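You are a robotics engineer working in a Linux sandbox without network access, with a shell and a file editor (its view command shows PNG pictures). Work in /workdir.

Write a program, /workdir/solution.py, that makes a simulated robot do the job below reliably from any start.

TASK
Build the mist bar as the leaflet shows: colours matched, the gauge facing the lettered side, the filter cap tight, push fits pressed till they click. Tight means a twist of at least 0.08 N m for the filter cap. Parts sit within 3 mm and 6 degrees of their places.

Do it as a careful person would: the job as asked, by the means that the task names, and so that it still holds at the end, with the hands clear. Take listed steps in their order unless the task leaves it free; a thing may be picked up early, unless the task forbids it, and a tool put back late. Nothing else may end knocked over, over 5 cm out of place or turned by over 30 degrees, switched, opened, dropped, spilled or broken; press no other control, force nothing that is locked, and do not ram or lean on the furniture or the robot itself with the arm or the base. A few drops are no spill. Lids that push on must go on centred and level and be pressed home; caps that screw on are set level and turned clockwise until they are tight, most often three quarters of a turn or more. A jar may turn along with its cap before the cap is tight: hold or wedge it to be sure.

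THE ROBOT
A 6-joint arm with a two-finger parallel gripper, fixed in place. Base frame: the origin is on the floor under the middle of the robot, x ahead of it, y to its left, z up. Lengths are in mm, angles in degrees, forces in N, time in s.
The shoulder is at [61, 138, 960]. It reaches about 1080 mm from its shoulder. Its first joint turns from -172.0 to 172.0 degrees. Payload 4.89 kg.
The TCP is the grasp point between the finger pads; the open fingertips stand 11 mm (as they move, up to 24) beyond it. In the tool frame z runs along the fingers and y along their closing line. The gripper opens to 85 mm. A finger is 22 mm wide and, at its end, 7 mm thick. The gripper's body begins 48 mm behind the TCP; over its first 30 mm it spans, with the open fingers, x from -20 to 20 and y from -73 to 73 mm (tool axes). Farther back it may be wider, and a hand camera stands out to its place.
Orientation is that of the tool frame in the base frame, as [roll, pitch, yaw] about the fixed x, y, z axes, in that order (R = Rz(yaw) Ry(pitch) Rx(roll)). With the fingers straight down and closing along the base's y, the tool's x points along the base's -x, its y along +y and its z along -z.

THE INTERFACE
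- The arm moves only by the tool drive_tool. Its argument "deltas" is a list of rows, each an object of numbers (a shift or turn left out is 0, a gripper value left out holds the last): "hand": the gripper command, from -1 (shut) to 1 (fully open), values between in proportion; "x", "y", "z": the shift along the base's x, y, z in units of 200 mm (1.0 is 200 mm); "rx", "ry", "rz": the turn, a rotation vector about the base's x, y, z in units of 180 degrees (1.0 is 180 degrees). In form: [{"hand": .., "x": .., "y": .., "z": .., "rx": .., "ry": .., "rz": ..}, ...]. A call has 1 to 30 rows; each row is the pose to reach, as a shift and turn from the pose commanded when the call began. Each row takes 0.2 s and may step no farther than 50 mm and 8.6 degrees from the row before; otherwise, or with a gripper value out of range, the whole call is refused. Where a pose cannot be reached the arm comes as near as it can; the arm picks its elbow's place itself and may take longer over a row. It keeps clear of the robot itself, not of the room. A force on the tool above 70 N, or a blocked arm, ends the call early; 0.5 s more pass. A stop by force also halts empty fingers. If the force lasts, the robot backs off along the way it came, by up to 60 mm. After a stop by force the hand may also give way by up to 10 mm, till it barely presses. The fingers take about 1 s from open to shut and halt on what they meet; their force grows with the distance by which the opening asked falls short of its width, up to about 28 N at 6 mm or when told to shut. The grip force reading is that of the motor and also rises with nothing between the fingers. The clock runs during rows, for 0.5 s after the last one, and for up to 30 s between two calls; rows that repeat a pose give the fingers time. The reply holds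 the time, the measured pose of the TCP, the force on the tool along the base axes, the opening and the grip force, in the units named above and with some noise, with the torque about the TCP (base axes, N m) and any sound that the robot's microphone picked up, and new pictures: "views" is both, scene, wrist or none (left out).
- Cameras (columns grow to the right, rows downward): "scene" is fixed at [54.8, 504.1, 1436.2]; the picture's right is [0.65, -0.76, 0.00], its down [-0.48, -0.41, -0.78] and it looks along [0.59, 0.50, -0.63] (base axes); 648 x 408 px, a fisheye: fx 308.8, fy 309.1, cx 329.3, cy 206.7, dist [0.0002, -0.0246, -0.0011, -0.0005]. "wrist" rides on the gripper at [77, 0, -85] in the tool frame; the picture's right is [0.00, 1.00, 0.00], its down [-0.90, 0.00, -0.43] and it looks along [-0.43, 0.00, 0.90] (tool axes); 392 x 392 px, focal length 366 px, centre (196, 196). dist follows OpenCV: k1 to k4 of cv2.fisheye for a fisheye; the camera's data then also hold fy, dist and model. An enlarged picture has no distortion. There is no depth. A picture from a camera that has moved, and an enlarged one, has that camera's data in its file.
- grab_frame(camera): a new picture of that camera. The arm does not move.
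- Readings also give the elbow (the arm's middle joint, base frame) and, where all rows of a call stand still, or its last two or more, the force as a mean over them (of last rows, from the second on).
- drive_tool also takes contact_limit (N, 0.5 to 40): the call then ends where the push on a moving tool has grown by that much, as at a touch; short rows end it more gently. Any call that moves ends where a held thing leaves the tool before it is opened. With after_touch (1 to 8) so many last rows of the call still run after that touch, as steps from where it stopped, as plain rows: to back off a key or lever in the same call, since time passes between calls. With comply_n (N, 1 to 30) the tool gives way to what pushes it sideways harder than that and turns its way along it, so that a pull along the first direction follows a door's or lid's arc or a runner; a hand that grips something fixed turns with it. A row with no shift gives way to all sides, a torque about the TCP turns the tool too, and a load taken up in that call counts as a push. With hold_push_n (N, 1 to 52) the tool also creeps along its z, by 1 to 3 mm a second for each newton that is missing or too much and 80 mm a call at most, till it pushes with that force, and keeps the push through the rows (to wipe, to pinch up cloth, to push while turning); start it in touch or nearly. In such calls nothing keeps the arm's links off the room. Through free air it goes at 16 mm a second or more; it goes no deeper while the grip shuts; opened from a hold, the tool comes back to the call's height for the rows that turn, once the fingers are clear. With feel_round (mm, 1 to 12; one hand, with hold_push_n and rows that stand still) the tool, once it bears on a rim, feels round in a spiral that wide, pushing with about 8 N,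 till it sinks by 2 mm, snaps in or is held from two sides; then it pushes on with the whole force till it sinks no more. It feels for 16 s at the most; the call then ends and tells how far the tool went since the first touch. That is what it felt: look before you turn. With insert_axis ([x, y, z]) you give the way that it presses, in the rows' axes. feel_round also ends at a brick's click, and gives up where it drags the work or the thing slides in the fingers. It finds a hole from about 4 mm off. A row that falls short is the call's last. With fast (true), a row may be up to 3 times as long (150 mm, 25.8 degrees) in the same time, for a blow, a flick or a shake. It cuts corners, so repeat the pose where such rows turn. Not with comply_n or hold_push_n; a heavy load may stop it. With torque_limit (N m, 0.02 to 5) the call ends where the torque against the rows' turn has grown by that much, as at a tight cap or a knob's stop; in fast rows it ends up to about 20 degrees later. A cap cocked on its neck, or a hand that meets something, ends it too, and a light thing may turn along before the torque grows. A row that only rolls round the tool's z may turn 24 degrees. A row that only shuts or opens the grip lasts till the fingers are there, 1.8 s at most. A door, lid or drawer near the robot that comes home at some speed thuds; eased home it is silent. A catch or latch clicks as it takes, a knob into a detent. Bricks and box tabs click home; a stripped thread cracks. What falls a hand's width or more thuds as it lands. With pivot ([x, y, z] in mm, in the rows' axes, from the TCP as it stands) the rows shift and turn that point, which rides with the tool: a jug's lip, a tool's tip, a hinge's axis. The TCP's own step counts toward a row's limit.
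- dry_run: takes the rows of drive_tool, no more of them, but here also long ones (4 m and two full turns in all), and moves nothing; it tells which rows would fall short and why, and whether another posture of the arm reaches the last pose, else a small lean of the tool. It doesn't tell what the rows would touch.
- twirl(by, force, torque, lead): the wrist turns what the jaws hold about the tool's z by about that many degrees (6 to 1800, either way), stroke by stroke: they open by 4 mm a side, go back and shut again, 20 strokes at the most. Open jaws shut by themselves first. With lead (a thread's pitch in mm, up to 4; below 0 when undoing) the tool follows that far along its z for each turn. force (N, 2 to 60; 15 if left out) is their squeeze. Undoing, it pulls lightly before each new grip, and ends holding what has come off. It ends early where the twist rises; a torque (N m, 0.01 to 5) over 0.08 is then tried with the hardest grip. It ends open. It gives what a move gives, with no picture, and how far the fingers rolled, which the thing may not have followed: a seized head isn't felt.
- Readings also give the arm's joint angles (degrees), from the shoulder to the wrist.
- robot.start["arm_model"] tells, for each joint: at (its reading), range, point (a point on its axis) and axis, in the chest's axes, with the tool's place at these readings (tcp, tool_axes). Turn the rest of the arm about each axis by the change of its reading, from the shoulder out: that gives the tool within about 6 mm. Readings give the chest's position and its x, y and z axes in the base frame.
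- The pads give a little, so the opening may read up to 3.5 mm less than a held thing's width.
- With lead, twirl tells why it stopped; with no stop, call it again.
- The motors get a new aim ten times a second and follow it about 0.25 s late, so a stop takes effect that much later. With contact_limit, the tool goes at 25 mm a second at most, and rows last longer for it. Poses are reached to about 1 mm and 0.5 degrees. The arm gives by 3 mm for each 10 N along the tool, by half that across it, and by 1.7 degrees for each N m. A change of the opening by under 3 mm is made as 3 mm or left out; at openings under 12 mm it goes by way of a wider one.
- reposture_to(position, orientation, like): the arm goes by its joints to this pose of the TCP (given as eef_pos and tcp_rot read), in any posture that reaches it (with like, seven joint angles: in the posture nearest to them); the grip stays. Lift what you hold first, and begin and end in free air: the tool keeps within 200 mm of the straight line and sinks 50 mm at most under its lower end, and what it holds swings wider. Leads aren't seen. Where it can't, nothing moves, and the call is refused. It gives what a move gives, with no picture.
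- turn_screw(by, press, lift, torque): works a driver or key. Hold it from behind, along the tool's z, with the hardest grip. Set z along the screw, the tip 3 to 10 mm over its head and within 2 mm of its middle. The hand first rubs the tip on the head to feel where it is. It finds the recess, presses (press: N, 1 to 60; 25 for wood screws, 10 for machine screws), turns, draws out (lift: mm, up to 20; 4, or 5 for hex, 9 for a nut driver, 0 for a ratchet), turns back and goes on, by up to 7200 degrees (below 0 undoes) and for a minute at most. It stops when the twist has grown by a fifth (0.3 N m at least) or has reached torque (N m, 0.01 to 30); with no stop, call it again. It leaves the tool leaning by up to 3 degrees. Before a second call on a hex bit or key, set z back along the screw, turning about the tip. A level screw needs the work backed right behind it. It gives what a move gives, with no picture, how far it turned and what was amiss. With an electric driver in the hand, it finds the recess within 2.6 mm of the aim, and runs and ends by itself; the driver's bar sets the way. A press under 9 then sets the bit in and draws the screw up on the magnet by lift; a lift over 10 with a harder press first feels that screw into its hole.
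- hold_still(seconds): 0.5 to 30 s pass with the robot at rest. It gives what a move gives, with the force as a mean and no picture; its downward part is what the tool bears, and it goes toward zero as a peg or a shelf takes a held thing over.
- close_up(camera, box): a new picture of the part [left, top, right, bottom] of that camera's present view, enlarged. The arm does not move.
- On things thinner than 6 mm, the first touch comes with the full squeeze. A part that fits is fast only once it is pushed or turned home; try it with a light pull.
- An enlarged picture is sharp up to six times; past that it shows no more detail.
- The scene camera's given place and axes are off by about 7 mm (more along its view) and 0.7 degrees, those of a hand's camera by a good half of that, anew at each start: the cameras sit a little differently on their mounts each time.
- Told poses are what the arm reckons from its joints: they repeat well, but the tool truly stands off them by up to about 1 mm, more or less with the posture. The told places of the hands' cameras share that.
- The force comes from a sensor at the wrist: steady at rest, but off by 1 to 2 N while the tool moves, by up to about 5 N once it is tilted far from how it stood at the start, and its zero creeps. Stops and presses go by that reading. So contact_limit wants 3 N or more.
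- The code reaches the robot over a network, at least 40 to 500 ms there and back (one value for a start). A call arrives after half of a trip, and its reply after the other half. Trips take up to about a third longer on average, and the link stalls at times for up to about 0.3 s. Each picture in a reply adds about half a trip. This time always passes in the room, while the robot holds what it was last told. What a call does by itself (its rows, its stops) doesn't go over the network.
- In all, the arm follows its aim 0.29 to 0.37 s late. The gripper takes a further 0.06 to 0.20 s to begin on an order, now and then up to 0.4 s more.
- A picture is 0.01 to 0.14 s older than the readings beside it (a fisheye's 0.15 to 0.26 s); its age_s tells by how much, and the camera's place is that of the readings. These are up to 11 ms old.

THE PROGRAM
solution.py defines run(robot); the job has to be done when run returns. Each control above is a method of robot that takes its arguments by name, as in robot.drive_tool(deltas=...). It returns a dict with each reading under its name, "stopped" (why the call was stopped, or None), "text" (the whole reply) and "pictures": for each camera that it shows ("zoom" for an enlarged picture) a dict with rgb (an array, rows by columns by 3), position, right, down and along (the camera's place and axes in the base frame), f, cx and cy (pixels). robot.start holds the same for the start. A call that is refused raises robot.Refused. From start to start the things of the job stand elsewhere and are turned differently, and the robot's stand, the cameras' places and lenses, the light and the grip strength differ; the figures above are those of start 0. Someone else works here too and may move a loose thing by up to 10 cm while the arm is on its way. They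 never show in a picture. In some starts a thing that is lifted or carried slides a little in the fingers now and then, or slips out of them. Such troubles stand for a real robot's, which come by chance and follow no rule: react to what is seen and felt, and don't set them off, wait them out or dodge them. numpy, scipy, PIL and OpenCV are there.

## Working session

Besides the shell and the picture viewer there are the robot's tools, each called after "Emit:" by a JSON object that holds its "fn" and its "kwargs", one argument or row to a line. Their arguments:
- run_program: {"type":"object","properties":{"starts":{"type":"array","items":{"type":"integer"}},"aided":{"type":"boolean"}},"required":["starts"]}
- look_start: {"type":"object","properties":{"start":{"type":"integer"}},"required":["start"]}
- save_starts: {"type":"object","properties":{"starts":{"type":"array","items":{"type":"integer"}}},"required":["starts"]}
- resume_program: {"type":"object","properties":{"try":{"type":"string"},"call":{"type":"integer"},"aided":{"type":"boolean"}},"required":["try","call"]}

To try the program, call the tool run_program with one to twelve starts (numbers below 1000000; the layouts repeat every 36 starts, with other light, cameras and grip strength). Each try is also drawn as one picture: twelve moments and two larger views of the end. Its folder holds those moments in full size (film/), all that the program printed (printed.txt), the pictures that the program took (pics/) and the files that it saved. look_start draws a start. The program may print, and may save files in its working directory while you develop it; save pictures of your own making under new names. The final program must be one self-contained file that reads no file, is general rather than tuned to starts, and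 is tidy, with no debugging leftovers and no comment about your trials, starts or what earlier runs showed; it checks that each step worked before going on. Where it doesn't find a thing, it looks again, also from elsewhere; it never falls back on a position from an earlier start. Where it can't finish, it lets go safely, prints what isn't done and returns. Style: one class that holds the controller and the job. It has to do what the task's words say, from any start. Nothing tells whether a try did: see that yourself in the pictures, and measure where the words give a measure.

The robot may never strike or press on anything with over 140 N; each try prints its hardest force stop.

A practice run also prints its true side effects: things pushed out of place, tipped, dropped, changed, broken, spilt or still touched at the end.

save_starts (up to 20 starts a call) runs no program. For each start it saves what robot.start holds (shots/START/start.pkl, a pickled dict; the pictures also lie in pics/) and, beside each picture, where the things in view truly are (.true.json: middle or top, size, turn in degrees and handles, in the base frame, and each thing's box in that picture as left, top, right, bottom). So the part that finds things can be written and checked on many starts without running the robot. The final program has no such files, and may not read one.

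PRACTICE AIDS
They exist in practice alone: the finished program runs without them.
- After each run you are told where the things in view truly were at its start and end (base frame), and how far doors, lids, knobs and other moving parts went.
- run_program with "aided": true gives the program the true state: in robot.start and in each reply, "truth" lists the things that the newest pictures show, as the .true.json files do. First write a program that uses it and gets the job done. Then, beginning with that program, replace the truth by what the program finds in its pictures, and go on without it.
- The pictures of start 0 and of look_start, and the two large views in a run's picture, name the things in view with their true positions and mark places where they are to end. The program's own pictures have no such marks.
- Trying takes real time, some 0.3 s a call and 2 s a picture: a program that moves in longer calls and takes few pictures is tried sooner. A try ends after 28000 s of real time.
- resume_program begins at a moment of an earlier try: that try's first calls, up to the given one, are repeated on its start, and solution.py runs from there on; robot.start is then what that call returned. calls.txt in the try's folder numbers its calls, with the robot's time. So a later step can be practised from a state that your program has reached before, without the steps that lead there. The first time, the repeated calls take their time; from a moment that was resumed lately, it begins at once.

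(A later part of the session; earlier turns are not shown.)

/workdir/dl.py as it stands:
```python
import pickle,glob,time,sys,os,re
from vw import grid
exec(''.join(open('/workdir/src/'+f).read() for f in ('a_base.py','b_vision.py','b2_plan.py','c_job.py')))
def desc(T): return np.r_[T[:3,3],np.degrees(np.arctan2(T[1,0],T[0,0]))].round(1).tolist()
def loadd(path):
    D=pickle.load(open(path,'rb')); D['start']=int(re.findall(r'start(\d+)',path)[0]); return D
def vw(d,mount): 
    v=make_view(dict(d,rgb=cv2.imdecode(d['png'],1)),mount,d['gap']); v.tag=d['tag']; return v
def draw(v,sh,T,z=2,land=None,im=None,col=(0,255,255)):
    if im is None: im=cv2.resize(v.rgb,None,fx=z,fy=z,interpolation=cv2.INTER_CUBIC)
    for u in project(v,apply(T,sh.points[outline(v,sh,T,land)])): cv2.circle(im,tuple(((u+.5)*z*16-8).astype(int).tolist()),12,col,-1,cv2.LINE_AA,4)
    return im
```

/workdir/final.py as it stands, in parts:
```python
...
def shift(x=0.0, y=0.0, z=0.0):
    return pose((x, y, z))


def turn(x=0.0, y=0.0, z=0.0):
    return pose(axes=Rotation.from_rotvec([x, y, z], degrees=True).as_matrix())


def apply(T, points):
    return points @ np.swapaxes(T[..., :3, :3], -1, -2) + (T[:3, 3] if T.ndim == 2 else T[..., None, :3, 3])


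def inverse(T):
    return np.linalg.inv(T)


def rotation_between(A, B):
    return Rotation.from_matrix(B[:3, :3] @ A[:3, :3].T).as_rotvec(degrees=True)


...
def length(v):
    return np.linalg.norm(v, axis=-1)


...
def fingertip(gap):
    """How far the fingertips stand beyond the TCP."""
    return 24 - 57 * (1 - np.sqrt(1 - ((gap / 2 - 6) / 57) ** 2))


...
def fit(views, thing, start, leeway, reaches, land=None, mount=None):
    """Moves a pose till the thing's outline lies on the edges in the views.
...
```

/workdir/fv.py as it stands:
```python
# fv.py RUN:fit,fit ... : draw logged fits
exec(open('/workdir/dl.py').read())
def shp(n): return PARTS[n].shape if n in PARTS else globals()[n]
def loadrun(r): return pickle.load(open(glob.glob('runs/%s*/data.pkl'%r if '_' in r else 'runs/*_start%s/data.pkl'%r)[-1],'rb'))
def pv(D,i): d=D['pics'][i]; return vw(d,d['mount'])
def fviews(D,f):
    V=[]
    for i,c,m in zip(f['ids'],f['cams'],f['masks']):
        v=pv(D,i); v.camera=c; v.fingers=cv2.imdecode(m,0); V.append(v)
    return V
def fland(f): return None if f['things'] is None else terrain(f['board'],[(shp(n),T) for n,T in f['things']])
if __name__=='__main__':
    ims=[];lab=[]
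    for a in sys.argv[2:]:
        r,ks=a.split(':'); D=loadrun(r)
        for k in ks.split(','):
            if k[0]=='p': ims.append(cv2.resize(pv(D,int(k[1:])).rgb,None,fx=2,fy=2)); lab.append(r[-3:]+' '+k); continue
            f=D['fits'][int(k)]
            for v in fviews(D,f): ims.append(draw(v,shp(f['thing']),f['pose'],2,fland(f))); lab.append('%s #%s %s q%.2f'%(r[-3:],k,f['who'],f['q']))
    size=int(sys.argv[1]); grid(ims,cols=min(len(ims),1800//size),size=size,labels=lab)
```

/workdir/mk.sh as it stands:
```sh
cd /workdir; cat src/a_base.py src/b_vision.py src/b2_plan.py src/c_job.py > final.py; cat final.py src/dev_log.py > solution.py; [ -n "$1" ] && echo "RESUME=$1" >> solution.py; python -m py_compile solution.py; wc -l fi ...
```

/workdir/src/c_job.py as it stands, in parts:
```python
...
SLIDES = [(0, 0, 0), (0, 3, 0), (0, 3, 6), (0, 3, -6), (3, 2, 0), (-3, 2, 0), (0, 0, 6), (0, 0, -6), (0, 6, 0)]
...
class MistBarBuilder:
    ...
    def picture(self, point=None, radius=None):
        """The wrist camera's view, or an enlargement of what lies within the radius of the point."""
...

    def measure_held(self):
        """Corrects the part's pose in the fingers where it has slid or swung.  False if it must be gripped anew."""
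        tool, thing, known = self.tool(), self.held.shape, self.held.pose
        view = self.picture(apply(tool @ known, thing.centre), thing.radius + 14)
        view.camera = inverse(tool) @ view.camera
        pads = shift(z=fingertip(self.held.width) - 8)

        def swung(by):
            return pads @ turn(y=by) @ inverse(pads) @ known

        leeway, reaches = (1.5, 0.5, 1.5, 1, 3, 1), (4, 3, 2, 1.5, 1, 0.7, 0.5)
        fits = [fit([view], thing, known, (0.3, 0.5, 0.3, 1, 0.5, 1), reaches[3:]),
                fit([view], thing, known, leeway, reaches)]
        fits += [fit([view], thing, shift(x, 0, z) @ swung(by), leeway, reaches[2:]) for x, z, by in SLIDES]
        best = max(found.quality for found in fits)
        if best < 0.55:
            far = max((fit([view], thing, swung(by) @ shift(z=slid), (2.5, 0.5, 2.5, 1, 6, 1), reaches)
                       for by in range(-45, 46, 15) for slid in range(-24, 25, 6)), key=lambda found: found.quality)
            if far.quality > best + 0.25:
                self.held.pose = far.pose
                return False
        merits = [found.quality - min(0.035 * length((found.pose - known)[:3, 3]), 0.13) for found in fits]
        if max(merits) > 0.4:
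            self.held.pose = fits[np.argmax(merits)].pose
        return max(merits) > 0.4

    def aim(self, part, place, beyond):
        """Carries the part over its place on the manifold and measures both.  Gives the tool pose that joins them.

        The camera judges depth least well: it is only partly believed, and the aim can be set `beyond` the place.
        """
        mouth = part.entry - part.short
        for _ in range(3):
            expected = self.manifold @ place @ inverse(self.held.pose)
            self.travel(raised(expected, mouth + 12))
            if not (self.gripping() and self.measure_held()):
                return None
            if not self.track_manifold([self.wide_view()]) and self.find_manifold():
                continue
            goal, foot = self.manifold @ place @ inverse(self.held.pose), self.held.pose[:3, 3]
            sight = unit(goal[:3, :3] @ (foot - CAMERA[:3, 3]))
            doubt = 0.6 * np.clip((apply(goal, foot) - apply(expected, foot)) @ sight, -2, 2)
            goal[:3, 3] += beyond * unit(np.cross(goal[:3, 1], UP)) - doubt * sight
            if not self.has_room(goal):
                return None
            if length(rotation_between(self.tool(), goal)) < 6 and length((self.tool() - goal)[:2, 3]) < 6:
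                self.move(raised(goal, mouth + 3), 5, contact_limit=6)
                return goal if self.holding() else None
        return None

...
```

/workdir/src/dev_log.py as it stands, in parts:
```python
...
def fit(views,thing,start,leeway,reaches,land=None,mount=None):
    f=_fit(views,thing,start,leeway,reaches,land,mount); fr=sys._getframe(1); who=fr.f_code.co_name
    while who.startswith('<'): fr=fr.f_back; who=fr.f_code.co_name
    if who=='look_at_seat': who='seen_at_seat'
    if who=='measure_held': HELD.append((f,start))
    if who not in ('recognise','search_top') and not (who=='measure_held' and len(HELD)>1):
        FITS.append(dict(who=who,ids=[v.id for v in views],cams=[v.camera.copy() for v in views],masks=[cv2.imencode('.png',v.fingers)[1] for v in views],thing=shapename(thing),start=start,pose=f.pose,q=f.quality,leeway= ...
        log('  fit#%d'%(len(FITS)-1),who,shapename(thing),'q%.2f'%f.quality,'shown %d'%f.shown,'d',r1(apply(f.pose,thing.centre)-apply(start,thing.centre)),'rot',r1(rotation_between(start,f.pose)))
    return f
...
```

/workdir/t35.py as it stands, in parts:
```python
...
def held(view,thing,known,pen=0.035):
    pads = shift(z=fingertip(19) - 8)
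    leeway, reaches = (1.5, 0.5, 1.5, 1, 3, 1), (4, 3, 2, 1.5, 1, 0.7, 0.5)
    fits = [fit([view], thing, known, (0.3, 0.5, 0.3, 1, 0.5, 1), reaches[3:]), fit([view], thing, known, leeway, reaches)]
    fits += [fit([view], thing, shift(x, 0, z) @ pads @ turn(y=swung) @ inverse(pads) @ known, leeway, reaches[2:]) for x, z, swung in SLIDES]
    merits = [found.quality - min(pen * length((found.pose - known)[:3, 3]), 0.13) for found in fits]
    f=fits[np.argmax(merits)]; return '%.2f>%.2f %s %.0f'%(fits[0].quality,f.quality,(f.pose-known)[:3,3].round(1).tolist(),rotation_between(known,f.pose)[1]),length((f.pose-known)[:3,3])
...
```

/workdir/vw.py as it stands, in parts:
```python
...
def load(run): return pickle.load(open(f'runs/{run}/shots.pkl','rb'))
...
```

```bash
cd /workdir && cat > t47.py <<'EOF'
import pickle,numpy as np
E=pickle.load(open('tmp/held_025.pkl','rb'))+pickle.load(open('tmp/held_032.pkl','rb'))
L=np.linalg.norm
def old(f): return f[0]-min(0.035*L(f[2]),0.13)
def new(f): return old(f)-0.03*max(abs(f[3][1])-1.5,0)
n=0
for e in E:
    a=max(e['fits'],key=old); b=max(e['fits'],key=new)
    if L(a[2]-b[2])>1.2 or (old(a)>0.4)!=(new(b)>0.4):
        n+=1; print(e['run'],e['k'],e['thing'],e['res'],'used',np.round(e['used'],1),'| old %.2f'%a[0],np.round(a[2],1),round(a[3][1],1),'| new %.2f m%.2f'%(b[0],new(b)),np.round(b[2],1),round(b[3][1],1))
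print(n,len(E))
print([ (e['run'][-4:],e['k'],e['thing'][:8],np.round(e['used'],1).tolist()) for e in E if 'feel' in e['res']])
EOF
python t47.py | cut -c1-1800
```

```text
025_start3054 62 gauge ['feel', 'insert:True'] used [ 2.6 -0.5 -0.9] | old 0.50 [ 2.6 -0.5 -0.9] 3.0 | new 0.47 m0.36 [ 2.1 -0.8 -0.8] 2.3
028_start3024 4 filter cartridge ['again'] used [3.6 0.2 4.6] | old 0.96 [3.7 0.2 4.6] 8.4 | new 0.75 m0.74 [-0.  -0.1  0.1] 0.3
028_start3036 68 gauge ['feel', 'insert:False'] used [-3.4 -0.2  5.5] | old 0.85 [-3.4 -0.2  5.5] -5.7 | new 0.82 m0.69 [ 1.3 -0.3  5.7] 0.8
028_start3041 4 filter cartridge ['again'] used [5.6 0.1 3.4] | old 0.86 [5.7 0.2 3.3] 9.8 | new 0.81 m0.50 [ 3.2 -0.   3.8] 7.4
030_start3043 40 red nozzle ['feel', 'insert:True'] used [-2.1 -0.9  1.6] | old 0.83 [-2.1 -0.9  1.6] -1.7 | new 0.76 m0.72 [-0.4 -0.9 -0.3] 0.3
030_start3048 67 gauge ['feel', 'insert:True'] used [-3.2 -0.2  3. ] | old 0.76 [-3.2 -0.2  3. ] -5.7 | new 0.71 m0.59 [1.2 0.1 3.1] 0.1
032_start3059 39 blue riser ['fit_in:False'] used [0. 0. 0.] | old 0.26 [4.3 0.5 7.6] 5.3 | new 0.07 m0.06 [ 0.1 -0.3  0. ] 0.0
032_start3085 51 red nozzle ['insert:True'] used [-0.1 -0.4 -0.1] | old 0.70 [-0.1 -0.4 -0.1] 3.6 | new 0.72 m0.67 [-1.2 -0.1  0.5] -0.6
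034_start3067 26 red riser ['again'] used [4.6 0.3 7.4] | old 0.87 [4.6 0.3 7.4] 10.4 | new 0.74 m0.69 [-0.4  0.6  1.1] 0.1
034_start3067 30 red riser ['fit_in:False'] used [0. 0. 0.] | old 0.38 [ 0.9 -1.1 -0. ] -2.2 | new 0.43 m0.32 [-0.5 -0.7  3.1] -1.5
034_start3071 4 filter cartridge ['insert:True'] used [-0.8  1.4  2.6] | old 0.74 [-0.8  1.4  2.6] 2.9 | new 0.68 m0.63 [ 0.3  1.3 -0.2] 0.2
034_start3072 71 gauge ['again'] used [-5.  -0.1  4.3] | old 0.78 [-5.  -0.1  4.3] -6.3 | new 0.70 m0.57 [0.4 0.  4.5] 0.7
12 752
[('3026', 44, 'red nozz', [-1.0, 1.1, -0.0]), ('3026', 58, 'red nozz', [-0.3, 1.5, 0.5]), ('3027', 45, 'red nozz', [0.7, 0.3, 0.1]), ('3027', 53, 'red nozz', [-1.3, -0.4, -1.1]), ('3027', 59, 'red nozz', [-0.6, -0.1, -0.9]), ('3028', 57, 'red nozz', [-1.0, -1.0, 0.1]), ('3029', 48, 'red nozz', [-0.5, -0.2, -0.4]), ('3029', 56, 'red nozz', [-0.4, -0.7, -0.3]), ('3032', 40, 'red nozz', [-0.1, -0.5, -0.4]), ('3032', 46, 'red nozz', [-0.2, -0.4, -0.2]), ('3032', 52, 'red nozz', [-0.7, -0.1, -0.3]), ('3034', 43, 'red nozz', [-0.6, 0.1, -0.3]), ('3034', 49, 'red nozz', [-0.3, 0.5, 0.1]), ('3037', 44, 'red nozz', [0.2, -0.1, 0.3]), ('3037', 50, 'red nozz', [-1.1, 0.3, 0.3]), ('3038', 40, 'red nozz', [-0.7, -0.6, 0.7]), ('3038', 48, 'red nozz', [-0.6, 0.3, -0.0]), ('3038', 54, 'red nozz', [0.2, -0.2, 0.3]), ('3046', 51, 'red nozz', [0.0, 0.4, 0.1]), ('3046', 57, 'red nozz', [-0.3, 0.2, -0.2]), ('3054', 42, 'red nozz', [0.1, -1.1, 0.1]), ('3054', 48, 'red nozz', [-1.1, -0.7, 0.6]), ('3054', 54, 'red nozz', [0.4, -0.5, -1.1]), ('3054', 62, 'gauge', [2.6, -0.5, -0.9]), ('3024', 6, 'filter c', [0.0, -0.3, 0.2]), ('3030', 59, 'red nozz', [-1.0, 0.2, -0.4]), ('3031', 49, 'red nozz', [-1.3, 0.8, 0.2]), ('3036', 68, 'gauge', [-3.4, -0.2, 5.5]), ('3036', 70, 'gauge', [-0.8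, -0.1, -0.5]), ('3039', 56, 'red nozz', [-1.2, 0.6, 1.0]), ('3041', 6, 'filter c', [-0.6, 0.4, 1.1]), ('3042', 24, 'red rise', [-0.7, 0.4, 1.1]), ('3042', 28, 'red rise', [-0.7, 0.6, 1.8]), ('3042', 67, 'gauge', [-1.0, 1.0, 0.9]), ('3043', 40, 'red nozz', [-2.1, -0.9, 1.6]), ('3048', 67, 'gauge', [-3.2, -0.2, 3.0]), ('t249', 42, 'red nozz', [-1.8, 0.4, 1.1]), ('t249', 50, 'red nozz', [-1.3, 1.2, 0.8]), ('t250', 49, 'red nozz', [0.1, -1.0, 0.2]), ('t250', 57, 'red nozz', [-0.6, -0.8, -0.5]), ('t251', 51, 'red nozz', [-
```

```bash
cd /workdir && python - <<'EOF'
p='src/c_job.py'; s=open(p).read()
old=s[s.index("    def measure_held(self):"):s.index("    def aim(self, part, place, beyond):")]
new='''    def measure_held(self):
        """Corrects the part's pose in the fingers where it has slid or swung.  False if it must be gripped anew."""
        tool, thing, known = self.tool(), self.held.shape, self.held.pose
        view = self.picture(apply(tool @ known, thing.centre), thing.radius + 14)
        view.camera = inverse(tool) @ view.camera
        pads = shift(z=fingertip(self.held.width) - 8)

        def swung(by):
            return pads @ turn(y=by) @ inverse(pads) @ known

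        def merit(found):
            slid, turned = length((found.pose - known)[:3, 3]), abs(rotation_between(known, found.pose)[1])
            return found.quality - min(0.035 * slid, 0.13) - 0.03 * max(turned - 1.5, 0)

        leeway, reaches = (1.5, 0.5, 1.5, 1, 3, 1), (4, 3, 2, 1.5, 1, 0.7, 0.5)
        fits = [fit([view], thing, known, (0.3, 0.5, 0.3, 1, 0.5, 1), reaches[3:]),
                fit([view], thing, known, leeway, reaches)]
        fits += [fit([view], thing, shift(x, 0, z) @ swung(by), leeway, reaches[2:]) for x, z, by in SLIDES]
        near, standard = max(fits, key=merit), max(found.quality for found in fits) + 0.25
        if standard < 0.8:
            far = max((fit([view], thing, swung(by) @ shift(z=slid), (2.5, 0.5, 2.5, 1, 6, 1), reaches)
                       for by in range(-45, 46, 15) for slid in range(-24, 25, 6)), key=lambda found: found.quality)
            if far.quality > standard:
                self.held.pose = far.pose
                return False
        if near.quality > 0.4:
            self.held.pose = near.pose
        return near.quality > 0.4

'''
open(p,'w').write(s.replace(old,new))
EOF
sed -i "s/    if who=='look_at_seat': who='seen_at_seat'/    if who=='look_at_seat': who='seen_at_seat'/" src/dev_log.py
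sh mk.sh "('/workdir/runs/032_start3059/data.pkl',215,366.2)"; awk 'length>120' final.py; grep -n "^21[3-7] " runs/032_start3059/calls.txt
```

```text
1582 final.py
213:213 649.4 s drive_tool
214:214 651.5 s drive_tool
215:215 651.6 s close_up
216:216 663.2 s drive_tool
217:217 663.3 s close_up
```

Emit:
{"fn": "resume_program", "kwargs": {
  "try": "032_start3059",
  "call": 215
}}

```text
start 3059: the program ran to its end; ended at 1067 s after 205 calls; force stops 0; side effects: none; picture: runs/035_start3059/film.png
truly, at the start (base frame, mm): mist bar manifold middle [672.0, 396.0, 760.0], turned -47.0 degrees; filter cartridge middle [533.0, 537.0, 754.0], turned 168.0 degrees; riser pipe middle [832.0, 230.0, 739.0], turned 72.0 degrees; mist nozzle middle [908.0, 302.0, 741.0], turned -121.0 degrees; riser pipe middle [844.0, 174.0, 763.0], turned -47.0 degrees; mist nozzle middle [685.0, 492.0, 741.0], turned 71.0 degrees; riser pipe middle [885.0, 130.0, 769.0], turned -47.0 degrees; mist nozzle middle [816.0, 272.0, 741.0], turned -173.0 degrees; filter cap middle [327.0, 561.0, 747.0], turned 76.0 degrees; valve wheel middle [925.0, 213.0, 743.0], turned 81.0 degrees; pressure gauge middle [461.0, 604.0, 741.0], turned -166.0 degrees
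truly, at the end (base frame, mm): mist bar manifold middle [672.0, 396.0, 760.0], turned -47.0 degrees; riser pipe middle [658.0, 411.0, 782.0], turned -169.0 degrees; mist nozzle middle [658.0, 411.0, 812.0], turned 106.0 degrees; riser pipe middle [693.0, 374.0, 788.0], turned -20.0 degrees; mist nozzle middle [693.0, 374.0, 823.0], turned -140.0 degrees; riser pipe middle [727.0, 337.0, 794.0], turned -9.0 degrees; mist nozzle middle [727.0, 337.0, 835.0], turned -28.0 degrees; filter cap middle [590.0, 484.0, 786.0], turned 50.0 degrees; valve wheel middle [624.0, 447.0, 789.0], turned 43.0 degrees; pressure gauge middle [761.0, 301.0, 788.0], turned -47.0 degrees; mist bar board middle [683.0, 399.0, 732.0], turned -47.0 degrees
truly, parts that move: saucers drawer slides from 0 (shut) to 270 (open) mm: 0 at the start, 0 to 0 on the way, 0 at the end
The mist bar is built.
```

```bash
cd /workdir && sh mk.sh && tail -2 solution.py && cp final.py tmp/final_v11.py
```

```text
1582 final.py
    log('end cpu %.0f'%(time.process_time()-t0)); dump()
RESUME=None
```

Emit:
{"fn": "run_program", "kwargs": {
  "starts": [3073,3074,3075,3076,3077,3078,3079,3080,3081,3082]
}}

```text
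start 3073: the program ran to its end; ended at 1177 s after 464 calls; force stops 0; side effects: none; picture: runs/036_start3073/film.png
truly, at the start (base frame, mm): mist bar manifold middle [543.0, 538.0, 760.0], turned -42.0 degrees; filter cartridge middle [394.0, 716.0, 754.0], turned -96.0 degrees; riser pipe middle [728.0, 270.0, 739.0], turned -60.0 degrees; riser pipe middle [737.0, 333.0, 763.0], turned -42.0 degrees; mist nozzle middle [783.0, 166.0, 729.0], turned 134.0 degrees; riser pipe middle [782.0, 294.0, 769.0], turned -42.0 degrees; mist nozzle middle [499.0, 429.0, 741.0], turned 55.0 degrees; filter cap middle [258.0, 616.0, 747.0], turned 137.0 degrees; valve wheel middle [524.0, 758.0, 743.0], turned -106.0 degrees; pressure gauge middle [598.0, 588.0, 741.0], turned -164.0 degrees; mist bar board middle [554.0, 542.0, 732.0], turned -42.0 degrees
truly, at the end (base frame, mm): mist bar manifold middle [543.0, 538.0, 760.0], turned -41.0 degrees; riser pipe middle [528.0, 551.0, 782.0], turned -115.0 degrees; mist nozzle middle [528.0, 551.0, 811.0], turned 143.0 degrees; riser pipe middle [566.0, 518.0, 788.0], turned -36.0 degrees; mist nozzle middle [566.0, 518.0, 823.0], turned -146.0 degrees; riser pipe middle [603.0, 485.0, 794.0], turned -42.0 degrees; mist nozzle middle [603.0, 485.0, 835.0], turned -157.0 degrees; filter cap middle [453.0, 617.0, 786.0], turned 153.0 degrees; valve wheel middle [491.0, 584.0, 789.0], turned -176.0 degrees; pressure gauge middle [641.0, 452.0, 788.0], turned -42.0 degrees; mist bar board middle [554.0, 542.0, 732.0], turned -42.0 degrees; mist bar leaflet middle [854.0, 768.0, 853.0], turned -56.0 degrees
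The mist bar is built.
final leans [0.7, 0.6, 1.0]

start 3074: the program ran to its end; ended at 1234 s after 444 calls; force stops 0; side effects: none; picture: runs/036_start3074/film.png
truly, at the start (base frame, mm): mist bar manifold middle [578.0, 518.0, 760.0], turned -45.0 degrees; filter cartridge middle [259.0, 660.0, 754.0], turned 156.0 degrees; riser pipe middle [713.0, 288.0, 739.0], turned -170.0 degrees; mist nozzle middle [825.0, 342.0, 741.0], turned -102.0 degrees; riser pipe middle [759.0, 301.0, 763.0], turned -45.0 degrees; mist nozzle middle [554.0, 311.0, 729.0], turned 0.0 degrees; riser pipe middle [801.0, 259.0, 769.0], turned -45.0 degrees; mist nozzle middle [749.0, 220.0, 741.0], turned -125.0 degrees; filter cap middle [274.0, 579.0, 735.0], turned 106.0 degrees; valve wheel middle [570.0, 684.0, 743.0], turned 126.0 degrees; pressure gauge middle [356.0, 512.0, 737.0], turned 40.0 degrees; mist bar board middle [589.0, 521.0, 732.0], turned -45.0 degrees
truly, at the end (base frame, mm): mist bar manifold middle [578.0, 518.0, 760.0], turned -45.0 degrees; riser pipe middle [564.0, 531.0, 782.0], turned -103.0 degrees; mist nozzle middle [564.0, 531.0, 812.0], turned 109.0 degrees; riser pipe middle [600.0, 496.0, 788.0], turned -39.0 degrees; mist nozzle middle [600.0, 496.0, 823.0], turned -156.0 degrees; riser pipe middle [635.0, 461.0, 794.0], turned -39.0 degrees; mist nozzle middle [635.0, 461.0, 835.0], turned -76.0 degrees; filter cap middle [494.0, 602.0, 786.0], turned 78.0 degrees; valve wheel middle [529.0, 567.0, 789.0], turned 45.0 degrees; pressure gauge middle [671.0, 426.0, 788.0], turned -45.0 degrees; mist bar board middle [589.0, 521.0, 732.0], turned -45.0 degrees
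The mist bar is built.
final leans [0.5, 1.0, 0.6]

start 3075: the program ran to its end; ended at 1184 s after 407 calls; force stops 0; side effects: none; picture: runs/036_start3075/film.png
truly, at the start (base frame, mm): mist bar manifold middle [520.0, 505.0, 760.0], turned 138.0 degrees; filter cartridge middle [312.0, 544.0, 754.0], turned 82.0 degrees; riser pipe middle [782.0, 315.0, 739.0], turned 169.0 degrees; mist nozzle middle [782.0, 482.0, 741.0], turned 130.0 degrees; riser pipe middle [717.0, 298.0, 763.0], turned -46.0 degrees; mist nozzle middle [366.0, 549.0, 742.0], turned 87.0 degrees; riser pipe middle [759.0, 255.0, 769.0], turned -46.0 degrees; mist nozzle middle [774.0, 418.0, 742.0], turned 175.0 degrees; filter cap middle [353.0, 646.0, 747.0], turned 32.0 degrees; valve wheel middle [547.0, 710.0, 743.0], turned -145.0 degrees; pressure gauge middle [224.0, 595.0, 732.0], turned -45.0 degrees; mist bar board middle [550.0, 519.0, 732.0], turned -46.0 degrees
truly, at the end (base frame, mm): mist bar manifold middle [520.0, 505.0, 760.0], turned 138.0 degrees; riser pipe middle [534.0, 492.0, 782.0], turned 89.0 degrees; mist nozzle middle [534.0, 492.0, 811.0], turned -167.0 degrees; riser pipe middle [497.0, 525.0, 788.0], turned -23.0 degrees; mist nozzle middle [497.0, 525.0, 823.0], turned -137.0 degrees; riser pipe middle [460.0, 559.0, 794.0], turned -30.0 degrees; mist nozzle middle [460.0, 559.0, 835.0], turned -121.0 degrees; filter cap middle [609.0, 425.0, 786.0], turned -1.0 degrees; valve wheel middle [572.0, 458.0, 789.0], turned 138.0 degrees; pressure gauge middle [423.0, 592.0, 788.0], turned 138.0 degrees; mist bar board middle [551.0, 520.0, 732.0], turned -46.0 degrees
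The mist bar is built.
final leans [0.3, 0.2, 0.5]

start 3076: the program ran to its end; ended at 1021 s after 411 calls; force stops 0; side effects: none; picture: runs/036_start3076/film.png
truly, at the start (base frame, mm): mist bar manifold middle [513.0, 490.0, 760.0], turned -46.0 degrees; riser pipe middle [693.0, 313.0, 739.0], turned 118.0 degrees; mist nozzle middle [750.0, 176.0, 741.0], turned -61.0 degrees; riser pipe middle [690.0, 271.0, 763.0], turned -46.0 degrees; mist nozzle middle [769.0, 456.0, 741.0], turned 132.0 degrees; riser pipe middle [732.0, 228.0, 769.0], turned -46.0 degrees; mist nozzle middle [560.0, 260.0, 741.0], turned 31.0 degrees; filter cap middle [544.0, 623.0, 747.0], turned 70.0 degrees; valve wheel middle [415.0, 359.0, 732.0], turned 55.0 degrees; pressure gauge middle [497.0, 682.0, 741.0], turned -34.0 degrees; mist bar board middle [524.0, 493.0, 732.0], turned -46.0 degrees
truly, at the end (base frame, mm): mist bar manifold middle [513.0, 490.0, 760.0], turned -46.0 degrees; riser pipe middle [500.0, 504.0, 782.0], turned -95.0 degrees; mist nozzle middle [500.0, 504.0, 811.0], turned -112.0 degrees; riser pipe middle [535.0, 468.0, 788.0], turned -30.0 degrees; mist nozzle middle [535.0, 468.0, 823.0], turned -164.0 degrees; riser pipe middle [569.0, 432.0, 794.0], turned -49.0 degrees; mist nozzle middle [569.0, 432.0, 835.0], turned -100.0 degrees; filter cap middle [430.0, 576.0, 786.0], turned 70.0 degrees; valve wheel middle [465.0, 540.0, 789.0], turned 0.0 degrees; pressure gauge middle [604.0, 396.0, 788.0], turned -46.0 degrees; mist bar board middle [524.0, 493.0, 732.0], turned -46.0 degrees
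The mist bar is built.
final leans [1.4, 0.1, 0.1]

start 3077: the program ran to its end; ended at 1038 s after 416 calls; force stops 0; side effects: none; picture: runs/036_start3077/film.png
truly, at the start (base frame, mm): mist bar manifold middle [576.0, 581.0, 760.0], turned -68.0 degrees; filter cartridge middle [531.0, 383.0, 728.0], turned -44.0 degrees; riser pipe middle [728.0, 361.0, 739.0], turned -139.0 degrees; mist nozzle middle [489.0, 473.0, 741.0], turned -132.0 degrees; riser pipe middle [773.0, 349.0, 763.0], turned -45.0 degrees; riser pipe middle [815.0, 306.0, 769.0], turned -45.0 degrees; filter cap middle [414.0, 784.0, 747.0], turned 60.0 degrees; valve wheel middle [858.0, 413.0, 743.0], turned -174.0 degrees; pressure gauge middle [261.0, 675.0, 741.0], turned 141.0 degrees
truly, at the end (base frame, mm): mist bar manifold middle [576.0, 581.0, 760.0], turned -68.0 degrees; riser pipe middle [569.0, 599.0, 782.0], turned -44.0 degrees; mist nozzle middle [569.0, 599.0, 811.0], turned -125.0 degrees; riser pipe middle [588.0, 553.0, 788.0], turned -40.0 degrees; mist nozzle middle [588.0, 553.0, 823.0], turned -148.0 degrees; riser pipe middle [607.0, 506.0, 794.0], turned -16.0 degrees; mist nozzle middle [607.0, 506.0, 835.0], turned -41.0 degrees; filter cap middle [531.0, 691.0, 786.0], turned 56.0 degrees; valve wheel middle [550.0, 645.0, 789.0], turned -113.0 degrees; pressure gauge middle [626.0, 460.0, 788.0], turned -67.0 degrees; mist bar board middle [603.0, 568.0, 732.0], turned -45.0 degrees
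truly, parts that move: saucers drawer slides from 0 (shut) to 270 (open) mm: 0 at the start, 0 to 0 on the way, 0 at the end
The mist bar is built.
final leans [0.5, 0.7, 0.4]

start 3078: the program ran to its end; ended at 1076 s after 409 calls; force stops 0; side effects: none; picture: runs/036_start3078/film.png
truly, at the start (base frame, mm): mist bar manifold middle [628.0, 550.0, 760.0], turned 96.0 degrees; filter cartridge middle [496.0, 381.0, 754.0], turned -53.0 degrees; riser pipe middle [732.0, 292.0, 739.0], turned 108.0 degrees; riser pipe middle [773.0, 278.0, 763.0], turned -45.0 degrees; mist nozzle middle [589.0, 235.0, 729.0], turned -10.0 degrees; riser pipe middle [815.0, 236.0, 769.0], turned -45.0 degrees; filter cap middle [289.0, 665.0, 747.0], turned 104.0 degrees; valve wheel middle [861.0, 349.0, 743.0], turned 13.0 degrees; pressure gauge middle [455.0, 468.0, 741.0], turned -113.0 degrees
truly, at the end (base frame, mm): mist bar manifold middle [627.0, 550.0, 760.0], turned 96.0 degrees; mist nozzle middle [629.0, 531.0, 811.0], turned -105.0 degrees; riser pipe middle [624.0, 580.0, 788.0], turned -7.0 degrees; mist nozzle middle [624.0, 580.0, 823.0], turned -133.0 degrees; riser pipe middle [619.0, 630.0, 794.0], turned -14.0 degrees; mist nozzle middle [619.0, 630.0, 835.0], turned 177.0 degrees; filter cap middle [640.0, 431.0, 786.0], turned 78.0 degrees; valve wheel middle [635.0, 481.0, 789.0], turned 51.0 degrees; pressure gauge middle [613.0, 680.0, 788.0], turned 96.0 degrees; mist bar board middle [603.0, 497.0, 732.0], turned -45.0 degrees; mist bar leaflet middle [974.0, 796.0, 853.0], turned -46.0 degrees
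truly, parts that move: saucers drawer slides from 0 (shut) to 270 (open) mm: 0 at the start, 0 to 0 on the way, 0 at the end
The mist bar is built.
final leans [0.9, 1.0, 0.7]

start 3079: the program ran to its end; ended at 1176 s after 474 calls; force stops 0; side effects: none; picture: runs/036_start3079/film.png
truly, at the start (base frame, mm): mist bar manifold middle [705.0, 495.0, 760.0], turned -48.0 degrees; filter cartridge middle [462.0, 546.0, 754.0], turned -12.0 degrees; riser pipe middle [841.0, 293.0, 739.0], turned 24.0 degrees; mist nozzle middle [856.0, 122.0, 741.0], turned -26.0 degrees; riser pipe middle [874.0, 270.0, 763.0], turned -48.0 degrees; mist nozzle middle [683.0, 233.0, 729.0], turned 122.0 degrees; riser pipe middle [914.0, 226.0, 769.0], turned -48.0 degrees; mist nozzle middle [750.0, 335.0, 741.0], turned 74.0 degrees; filter cap middle [357.0, 542.0, 735.0], turned 57.0 degrees; valve wheel middle [768.0, 595.0, 743.0], turned -10.0 degrees; pressure gauge middle [573.0, 758.0, 741.0], turned 14.0 degrees
truly, at the end (base frame, mm): mist bar manifold middle [705.0, 495.0, 760.0], turned -48.0 degrees; riser pipe middle [692.0, 510.0, 782.0], turned -132.0 degrees; mist nozzle middle [692.0, 510.0, 811.0], turned -161.0 degrees; riser pipe middle [725.0, 473.0, 788.0], turned -54.0 degrees; mist nozzle middle [725.0, 473.0, 823.0], turned -153.0 degrees; riser pipe middle [759.0, 435.0, 794.0], turned -43.0 degrees; mist nozzle middle [759.0, 435.0, 835.0], turned -150.0 degrees; filter cap middle [625.0, 584.0, 786.0], turned 46.0 degrees; valve wheel middle [658.0, 547.0, 789.0], turned -48.0 degrees; pressure gauge middle [792.0, 398.0, 788.0], turned -47.0 degrees; mist bar board middle [716.0, 498.0, 732.0], turned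 -48.0 degrees
The mist bar is built.
final leans [0.6, 1.0, 0.2]

start 3080: the program ran to its end; ended at 1158 s after 457 calls; force stops 0; side effects: none; picture: runs/036_start3080/film.png
truly, at the start (base frame, mm): mist bar manifold middle [639.0, 477.0, 760.0], turned -45.0 degrees; filter cartridge middle [529.0, 700.0, 754.0], turned -67.0 degrees; riser pipe middle [825.0, 214.0, 739.0], turned -53.0 degrees; mist nozzle middle [663.0, 180.0, 729.0], turned 149.0 degrees; riser pipe middle [819.0, 261.0, 763.0], turned -45.0 degrees; mist nozzle middle [892.0, 257.0, 741.0], turned -118.0 degrees; riser pipe middle [861.0, 219.0, 769.0], turned -45.0 degrees; mist nozzle middle [822.0, 67.0, 729.0], turned 11.0 degrees; filter cap middle [394.0, 645.0, 747.0], turned -125.0 degrees; valve wheel middle [804.0, 506.0, 743.0], turned -77.0 degrees; pressure gauge middle [560.0, 409.0, 741.0], turned 93.0 degrees
truly, at the end (base frame, mm): mist bar manifold middle [638.0, 477.0, 760.0], turned -45.0 degrees; riser pipe middle [625.0, 491.0, 782.0], turned -124.0 degrees; mist nozzle middle [624.0, 491.0, 811.0], turned 94.0 degrees; riser pipe middle [660.0, 455.0, 788.0], turned -35.0 degrees; mist nozzle middle [660.0, 455.0, 823.0], turned -136.0 degrees; riser pipe middle [695.0, 420.0, 794.0], turned -42.0 degrees; mist nozzle middle [695.0, 420.0, 835.0], turned -51.0 degrees; filter cap middle [554.0, 561.0, 786.0], turned -121.0 degrees; valve wheel middle [589.0, 526.0, 789.0], turned -135.0 degrees; pressure gauge middle [731.0, 385.0, 788.0], turned -45.0 degrees; mist bar board middle [650.0, 480.0, 732.0], turned -45.0 degrees
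truly, parts that move: saucers drawer slides from 0 (shut) to 270 (open) mm: 0 at the start, 0 to 0 on the way, 0 at the end
The mist bar is built.
final leans [0.7, 0.3, 1.0]

start 3081: the program ran to its end; ended at 1279 s after 409 calls; force stops 0; side effects: none; picture: runs/036_start3081/film.png
truly, at the start (base frame, mm): mist bar manifold middle [715.0, 558.0, 760.0], turned -47.0 degrees; filter cartridge middle [426.0, 784.0, 754.0], turned 16.0 degrees; riser pipe middle [859.0, 358.0, 739.0], turned 36.0 degrees; riser pipe middle [889.0, 337.0, 763.0], turned -47.0 degrees; mist nozzle middle [599.0, 437.0, 729.0], turned 174.0 degrees; riser pipe middle [930.0, 294.0, 769.0], turned -47.0 degrees; mist nozzle middle [805.0, 364.0, 741.0], turned 113.0 degrees; filter cap middle [483.0, 603.0, 747.0], turned -8.0 degrees; valve wheel middle [488.0, 744.0, 743.0], turned 110.0 degrees; pressure gauge middle [585.0, 697.0, 741.0], turned -110.0 degrees
truly, at the end (base frame, mm): mist bar manifold middle [715.0, 558.0, 760.0], turned -46.0 degrees; riser pipe middle [701.0, 572.0, 782.0], turned -43.0 degrees; mist nozzle middle [701.0, 572.0, 811.0], turned 142.0 degrees; riser pipe middle [736.0, 536.0, 788.0], turned -41.0 degrees; mist nozzle middle [585.0, 673.0, 741.0], turned 72.0 degrees; riser pipe middle [770.0, 500.0, 794.0], turned -45.0 degrees; mist nozzle middle [803.0, 363.0, 742.0], turned -160.0 degrees; filter cap middle [632.0, 645.0, 786.0], turned -7.0 degrees; valve wheel middle [667.0, 608.0, 789.0], turned 89.0 degrees; pressure gauge middle [585.0, 697.0, 741.0], turned -110.0 degrees; mist bar board middle [726.0, 561.0, 732.0], turned -47.0 degrees
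truly, parts that move: saucers drawer slides from 0 (shut) to 270 (open) mm: 0 at the start, 0 to 0 on the way, 0 at the end
Not done: yellow nozzle, blue nozzle, gauge
final leans [0.8]

start 3082: the program ran to its end; ended at 1072 s after 404 calls; force stops 0; side effects: none; picture: runs/036_start3082/film.png
truly, at the start (base frame, mm): mist bar manifold middle [639.0, 401.0, 760.0], turned -145.0 degrees; filter cartridge middle [465.0, 696.0, 754.0], turned -158.0 degrees; riser pipe middle [775.0, 257.0, 739.0], turned -39.0 degrees; mist nozzle middle [822.0, 417.0, 741.0], turned -60.0 degrees; riser pipe middle [808.0, 243.0, 763.0], turned -45.0 degrees; mist nozzle middle [818.0, 548.0, 729.0], turned 32.0 degrees; riser pipe middle [851.0, 200.0, 769.0], turned -45.0 degrees; mist nozzle middle [900.0, 380.0, 741.0], turned -115.0 degrees; filter cap middle [411.0, 441.0, 742.0], turned 172.0 degrees; valve wheel middle [638.0, 661.0, 743.0], turned -76.0 degrees; pressure gauge middle [549.0, 553.0, 741.0], turned -104.0 degrees; mist bar board middle [638.0, 462.0, 732.0], turned -45.0 degrees
truly, at the end (base frame, mm): mist bar manifold middle [640.0, 401.0, 760.0], turned -145.0 degrees; riser pipe middle [656.0, 412.0, 782.0], turned -98.0 degrees; mist nozzle middle [656.0, 412.0, 811.0], turned 148.0 degrees; riser pipe middle [615.0, 383.0, 788.0], turned -40.0 degrees; mist nozzle middle [615.0, 383.0, 823.0], turned 116.0 degrees; riser pipe middle [574.0, 354.0, 794.0], turned -48.0 degrees; mist nozzle middle [574.0, 354.0, 835.0], turned -55.0 degrees; filter cap middle [737.0, 469.0, 786.0], turned 145.0 degrees; valve wheel middle [696.0, 441.0, 789.0], turned -107.0 degrees; pressure gauge middle [533.0,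 326.0, 788.0], turned -145.0 degrees; mist bar board middle [638.0, 462.0, 732.0], turned -45.0 degrees
truly, parts that move: saucers drawer slides from 0 (shut) to 270 (open) mm: 0 at the start, 0 to 0 on the way, 0 at the end
The mist bar is built.
final leans [1.3, 1.1, 0.9]
```

```bash
cd /workdir; python st.py 036 30 2>&1 | cut -c1-260 | head -10; grep -vE "nudge|lower|has_room|ease_in|array\(" runs/036_start3081/log.txt | tail -90 | cut -c1-200
```

```text
start3073 1177.2 138 plans 14 | 
start3074 1233.7 131 plans 14 | held#62 ggau 44>45 w40 q0.47>0.91 d5.9 r6; held#67 ggau 0>0 w18 q0.13>0.74 d25.9 r2 DOUBT; 1097.6 ASIDE ggau; 1121.0 search True
start3075 1183.2 120 plans 12 | 
start3076 1020.4 118 plans 13 | pick#15 vwhe q0.57; pick#59 ggau q0.02; 867.4 pick False; 886.0 search True
start3077 1037.8 94 plans 12 | 
start3078 1075.4 95 plans 12 | pick#53 bnoz q0.66; reach@1033.0
start3079 1175.7 121 plans 15 | SLIP@761.0 rnoz; thud@761.0; 764.6 ASIDE rnoz; 787.1 search True
start3080 1157.8 145 plans 16 | pick#41 rnoz q0.00; 709.6 pick False; 729.1 search True
start3081 1278.6 256 plans 22 | feel rris; SLIP@839.1 ynoz; 842.4 lay_down False; 842.4 ASIDE ynoz; 865.0 search True; 894.0 search True; 922.6 search True; 951.2 search True; 982.1 search True; 1018.0 search True; 1053.5 search True; 1088.0 search True; 1123.
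start3082 1071.6 105 plans 12 | pick#9 fcap q0.63
 685.5 [241] measure_held (np.True_, '#34', 'q0 0.72', 'best', [0], [np.float64(0.72)], 'tip', [-0.1, 0.2, 0.1], 'rot', [0.1, -0.0, -0.1])
 685.5   fit#35 track_manifold MANIFOLD_TOP q0.90 shown 502 d [0.2, -0.1, 0.1] rot [-0.0, -0.0, 0.0]
 696.9     call 250 drive_tool heard: snap F [0.3, 1.6, 14.5] gap 14.8
 702.7 [253] insert blue riser True
 702.7 [253] fit_in blue riser True
 706.2 [255] carry blue riser (True, 'left at', [74.8, 0.2, 23.6])
 719.1   fit#36 track_manifold MANIFOLD_TOP q0.72 shown 1082 d [-0.2, 0.2, 0.6] rot [-0.0, 0.0, 0.0]
 719.1   fit#37 seen_at_seat blue riser q0.69 shown 383 d [-0.0, -0.3, 0.2] rot [-0.1, -0.1, 5.4]
 719.1   fit#38 seen_at_seat blue riser q0.68 shown 382 d [-0.0, -0.3, -5.7] rot [-0.0, -0.1, -2.1]
 719.1 [260] look_at_seat blue riser lean 0.1
 719.1 [260] confirm blue riser True
 719.1 [260] add blue riser True
 719.1 [260] plan red nozzle tilt 44>45 w19 cost2.3/18.7 open 35,35 halt [446.4, 723.5, 741.6, 107.8, 90.0]
 732.9   fit#39 pick red nozzle q0.81 shown 170 d [-1.0, 1.3, -0.0] rot [0.0, -0.0, -0.0]
 740.8 [266] pick red nozzle True
 749.9   fit#40 measure_held red nozzle q0.76 shown 130 d [-0.2, 0.1, 0.1] rot [0.1, -0.0, -0.1]
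 749.9 [269] measure_held (np.True_, '#40', 'q0 0.76', 'best', [9], [np.float64(0.78)], 'tip', [-0.4, 0.1, 0.4], 'rot', [0.1, -0.1, -0.1])
 751.9     call 271 drive_tool stopped in row 6: the force on the tool changed by as much as was asked; the commanded pose now lies on the row's line, as far along as the tool got F [-2.4, -1.8, 0.3] 
 753.9     call 272 drive_tool stopped in row 2: the force on the tool changed by as much as was asked; the commanded pose now lies on the row's line, as far along as the tool got F [-2.5, -1.5, 0.4] 
 755.3 [272] lay_down True
 758.6 [274] carry red nozzle (True, 'left at', [-322.9, -85.3, -29.9])
 758.6 [274] plan red nozzle tilt 51>38 w19 cost2.3/8.7 open 35,35 final
 769.0   fit#41 pick red nozzle q0.71 shown 122 d [-0.1, -0.4, -0.0] rot [-0.0, -0.0, 0.1]
 776.7 [281] pick red nozzle True
 785.1   fit#42 measure_held red nozzle q0.84 shown 91 d [-0.6, 0.5, -0.4] rot [0.3, 0.1, -0.3]
 785.1 [284] measure_held (np.True_, '#42', 'q0 0.84', 'best', [1], [np.float64(0.85)], 'tip', [-0.8, 0.4, -0.2], 'rot', [0.3, -0.2, -0.3])
 785.1   fit#43 track_manifold MANIFOLD_TOP q0.84 shown 412 d [0.0, -0.3, 0.3] rot [-0.0, -0.0, -0.1]
 788.8     call 288 drive_tool stopped in row 4: the force on the tool changed by as much as was asked; the commanded pose now lies on the row's line, as far along as the tool got F [2.3, 0.7, 3.6] ga
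 797.5     call 294 drive_tool heard: snap F [1.9, 0.0, 10.9] gap 18.9
 801.8 [296] insert red nozzle True
 801.8 [296] fit_in red nozzle True
 805.3 [298] carry red nozzle (True, 'left at', [-24.7, -0.0, 41.3])
 818.9   fit#44 track_manifold MANIFOLD_TOP q0.86 shown 1062 d [0.0, 0.0, 0.4] rot [-0.0, -0.0, 0.1]
 818.9   fit#45 seen_at_seat red nozzle q0.65 shown 262 d [-0.1, -0.1, 0.1] rot [0.5, -0.7, 3.0]
 818.9   fit#46 seen_at_seat red nozzle q0.65 shown 262 d [-0.1, -0.1, -5.9] rot [0.6, -0.6, -2.0]
 818.9 [303] look_at_seat red nozzle lean 0.8
 818.9 [303] confirm red nozzle True
 818.9 [303] add red nozzle True
 818.9 [303] plan yellow nozzle tilt 7>7 w29 cost3.9/17.2 open 45,45 halt [446.4, 723.5, 741.6, 62.8, 90.0]
 831.1   fit#47 pick red nozzle q0.93 shown 123 d [0.3, 0.4, -0.0] rot [0.0, 0.0, -0.3]
 839.1 [309] pick yellow nozzle True
 839.1     call 310 drive_tool stopped in row 13: the held thing left the tool; the commanded pose is now the measured one F [0.3, -0.1, 0.4] gap 0.0
 842.4 [310] lay_down False
 842.4 [310] set_aside [496.3, 637.8, 791.1, 176.7, 5.7, -140.9]
 846.1 [312] carry yellow nozzle (False, 'left at', [-215.9, -93.4, 1.9])
 865.0   rec yellow nozzle q0.83 c0.96 m720 [585.8, 673.3, 741.5] tilt 90 pics [79, 80]
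 865.0 [319] search yellow nozzle True
 865.0 [319] plan yellow nozzle None
 894.0   rec yellow nozzle q0.88 c0.97 m762 [585.9, 673.3, 741.2] tilt 90 pics [82, 83]
 894.0 [326] search yellow nozzle True
 894.0 [326] plan yellow nozzle None
 922.6   rec yellow nozzle q0.86 c0.97 m757 [585.8, 673.2, 741.4] tilt 90 pics [85, 86]
 922.6 [333] search yellow nozzle True
 922.6 [333] plan yellow nozzle None
 951.2   rec yellow nozzle q0.87 c0.97 m753 [585.9, 673.2, 741.4] tilt 90 pics [88, 89]
 951.2 [340] search yellow nozzle True
 951.2 [340] plan yellow nozzle None
 982.1   rec yellow nozzle q0.89 c0.97 m684 [585.8, 673.4, 741.3] tilt 89 pics [91, 92]
 982.1 [347] search yellow nozzle True
 982.1 [347] plan yellow nozzle None
1018.0   rec yellow nozzle q0.86 c0.97 m750 [585.9, 673.2, 741.2] tilt 90 pics [94, 95]
1018.0 [354] search yellow nozzle True
1018.0 [354] plan yellow nozzle None
1053.5   rec yellow nozzle q0.86 c0.96 m749 [585.8, 673.2, 741.7] tilt 90 pics [97, 98]
1053.5 [361] search yellow nozzle True
1053.5 [361] plan yellow nozzle None
1088.0   rec yellow nozzle q0.86 c0.96 m742 [585.6, 673.2, 741.9] tilt 90 pics [100, 101]
1088.0 [368] search yellow nozzle True
1088.0 [368] plan yellow nozzle None
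1123.2   rec yellow nozzle q0.90 c0.95 m680 [585.8, 673.4, 741.8] tilt 89 pics [103, 104]
1123.2 [375] search yellow nozzle True
1123.2 [375] plan yellow nozzle None
1155.0   rec yellow nozzle q0.87 c0.98 m761 [585.9, 673.3, 741.0] tilt 90 pics [106, 107]
1155.0 [382] search yellow nozzle True
1155.0 [382] plan yellow nozzle None
1186.9   rec yellow nozzle q0.87 c0.95 m740 [585.7, 673.4, 741.8] tilt 90 pics [109, 110]
1186.9 [389] search yellow nozzle True
1186.9 [389] plan yellow nozzle None
1220.5   rec yellow nozzle q0.84 c0.96 m655 [585.8, 673.2, 741.3] tilt 89 pics [112, 113]
1220.5 [396] search yellow nozzle True
1220.5 [396] plan yellow nozzle None
1253.0   rec yellow nozzle q0.85 c0.96 m727 [585.8, 673.4, 741.7] tilt 90 pics [115, 116]
1253.0 [403] search yellow nozzle True
1253.0 [403] plan yellow nozzle None
1253.0 [403] add yellow nozzle False
1278.6   fit#48 track_manifold MANIFOLD_TOP q0.90 shown 1053 d [0.0, 0.1, -0.1] rot [-0.0, -0.0, 0.0]
1278.6   fit#49 seen_at_seat red nozzle q0.65 shown 262 d [-0.1, -0.1, -0.0] rot [0.5, -0.5, -3.8]
1278.6   fit#50 seen_at_seat red nozzle q0.65 shown 262 d [-0.1, -0.0, -5.9] rot [0.5, -0.6, 0.3]
1278.6 [409] look_at_seat red nozzle lean 0.8
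1278.6 end cpu 256
```

View /workdir/runs/036_start3081/film.png

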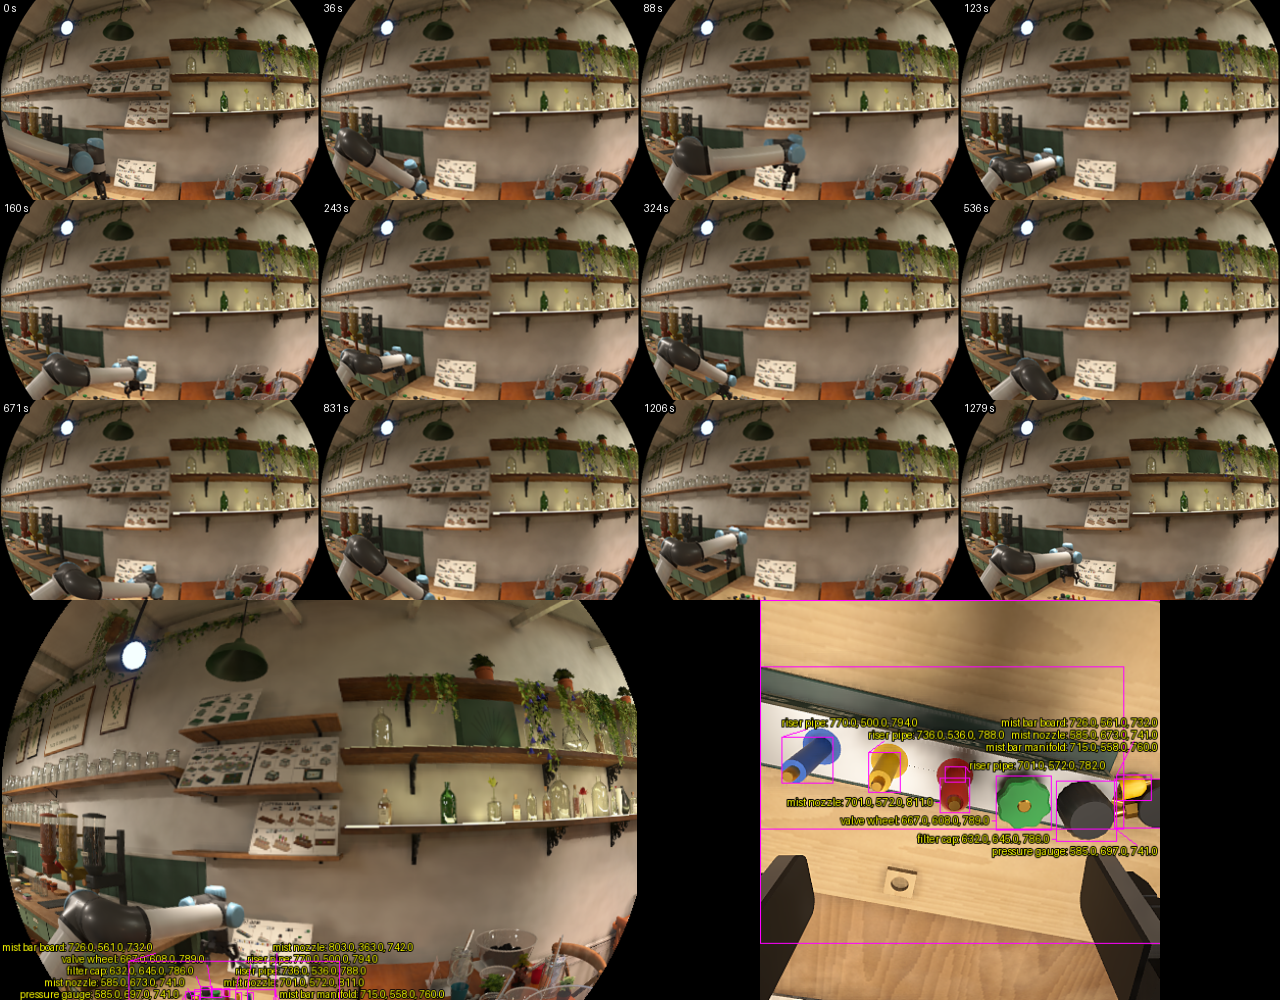

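```bash
cd /workdir && python fv.py 600 036_start3081:p79,p80,p82 && python -c "
import pickle
D=pickle.load(open('runs/036_start3081/data.pkl','rb')); print(sorted(D['states']))"; grep -c "None$" runs/0[23]*_start*/log.txt | grep -v ":0" | head -30; grep -H "plan .* None" runs/0[123]*_start*/log.txt | cut -c1-120 | grep -v 3081 | head -30
```

```text
[91, 106, 110, 125, 137, 162, 167, 199, 204, 227, 232, 255, 260, 274, 298, 303, 312, 403]
runs/020_start237/log.txt:1
runs/020_start239/log.txt:1
runs/020_start240/log.txt:1
runs/020_start241/log.txt:1
runs/020_start242/log.txt:1
runs/020_start243/log.txt:1
runs/020_start244/log.txt:1
runs/020_start245/log.txt:1
runs/020_start247/log.txt:1
runs/020_start248/log.txt:1
runs/021_start249/log.txt:1
runs/021_start250/log.txt:1
runs/021_start251/log.txt:1
runs/021_start252/log.txt:1
runs/021_start253/log.txt:1
runs/021_start255/log.txt:1
runs/021_start258/log.txt:1
runs/021_start259/log.txt:1
runs/021_start277/log.txt:1
runs/024_start2016/log.txt:1
runs/025_start3026/log.txt:1
runs/025_start3027/log.txt:1
runs/025_start3028/log.txt:1
runs/025_start3029/log.txt:1
runs/025_start3032/log.txt:1
runs/025_start3034/log.txt:1
runs/025_start3037/log.txt:1
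runs/025_start3038/log.txt:1
runs/025_start3046/log.txt:1
runs/025_start3054/log.txt:1
runs/034_start3067/log.txt: 664.5 [211] plan red riser None
```

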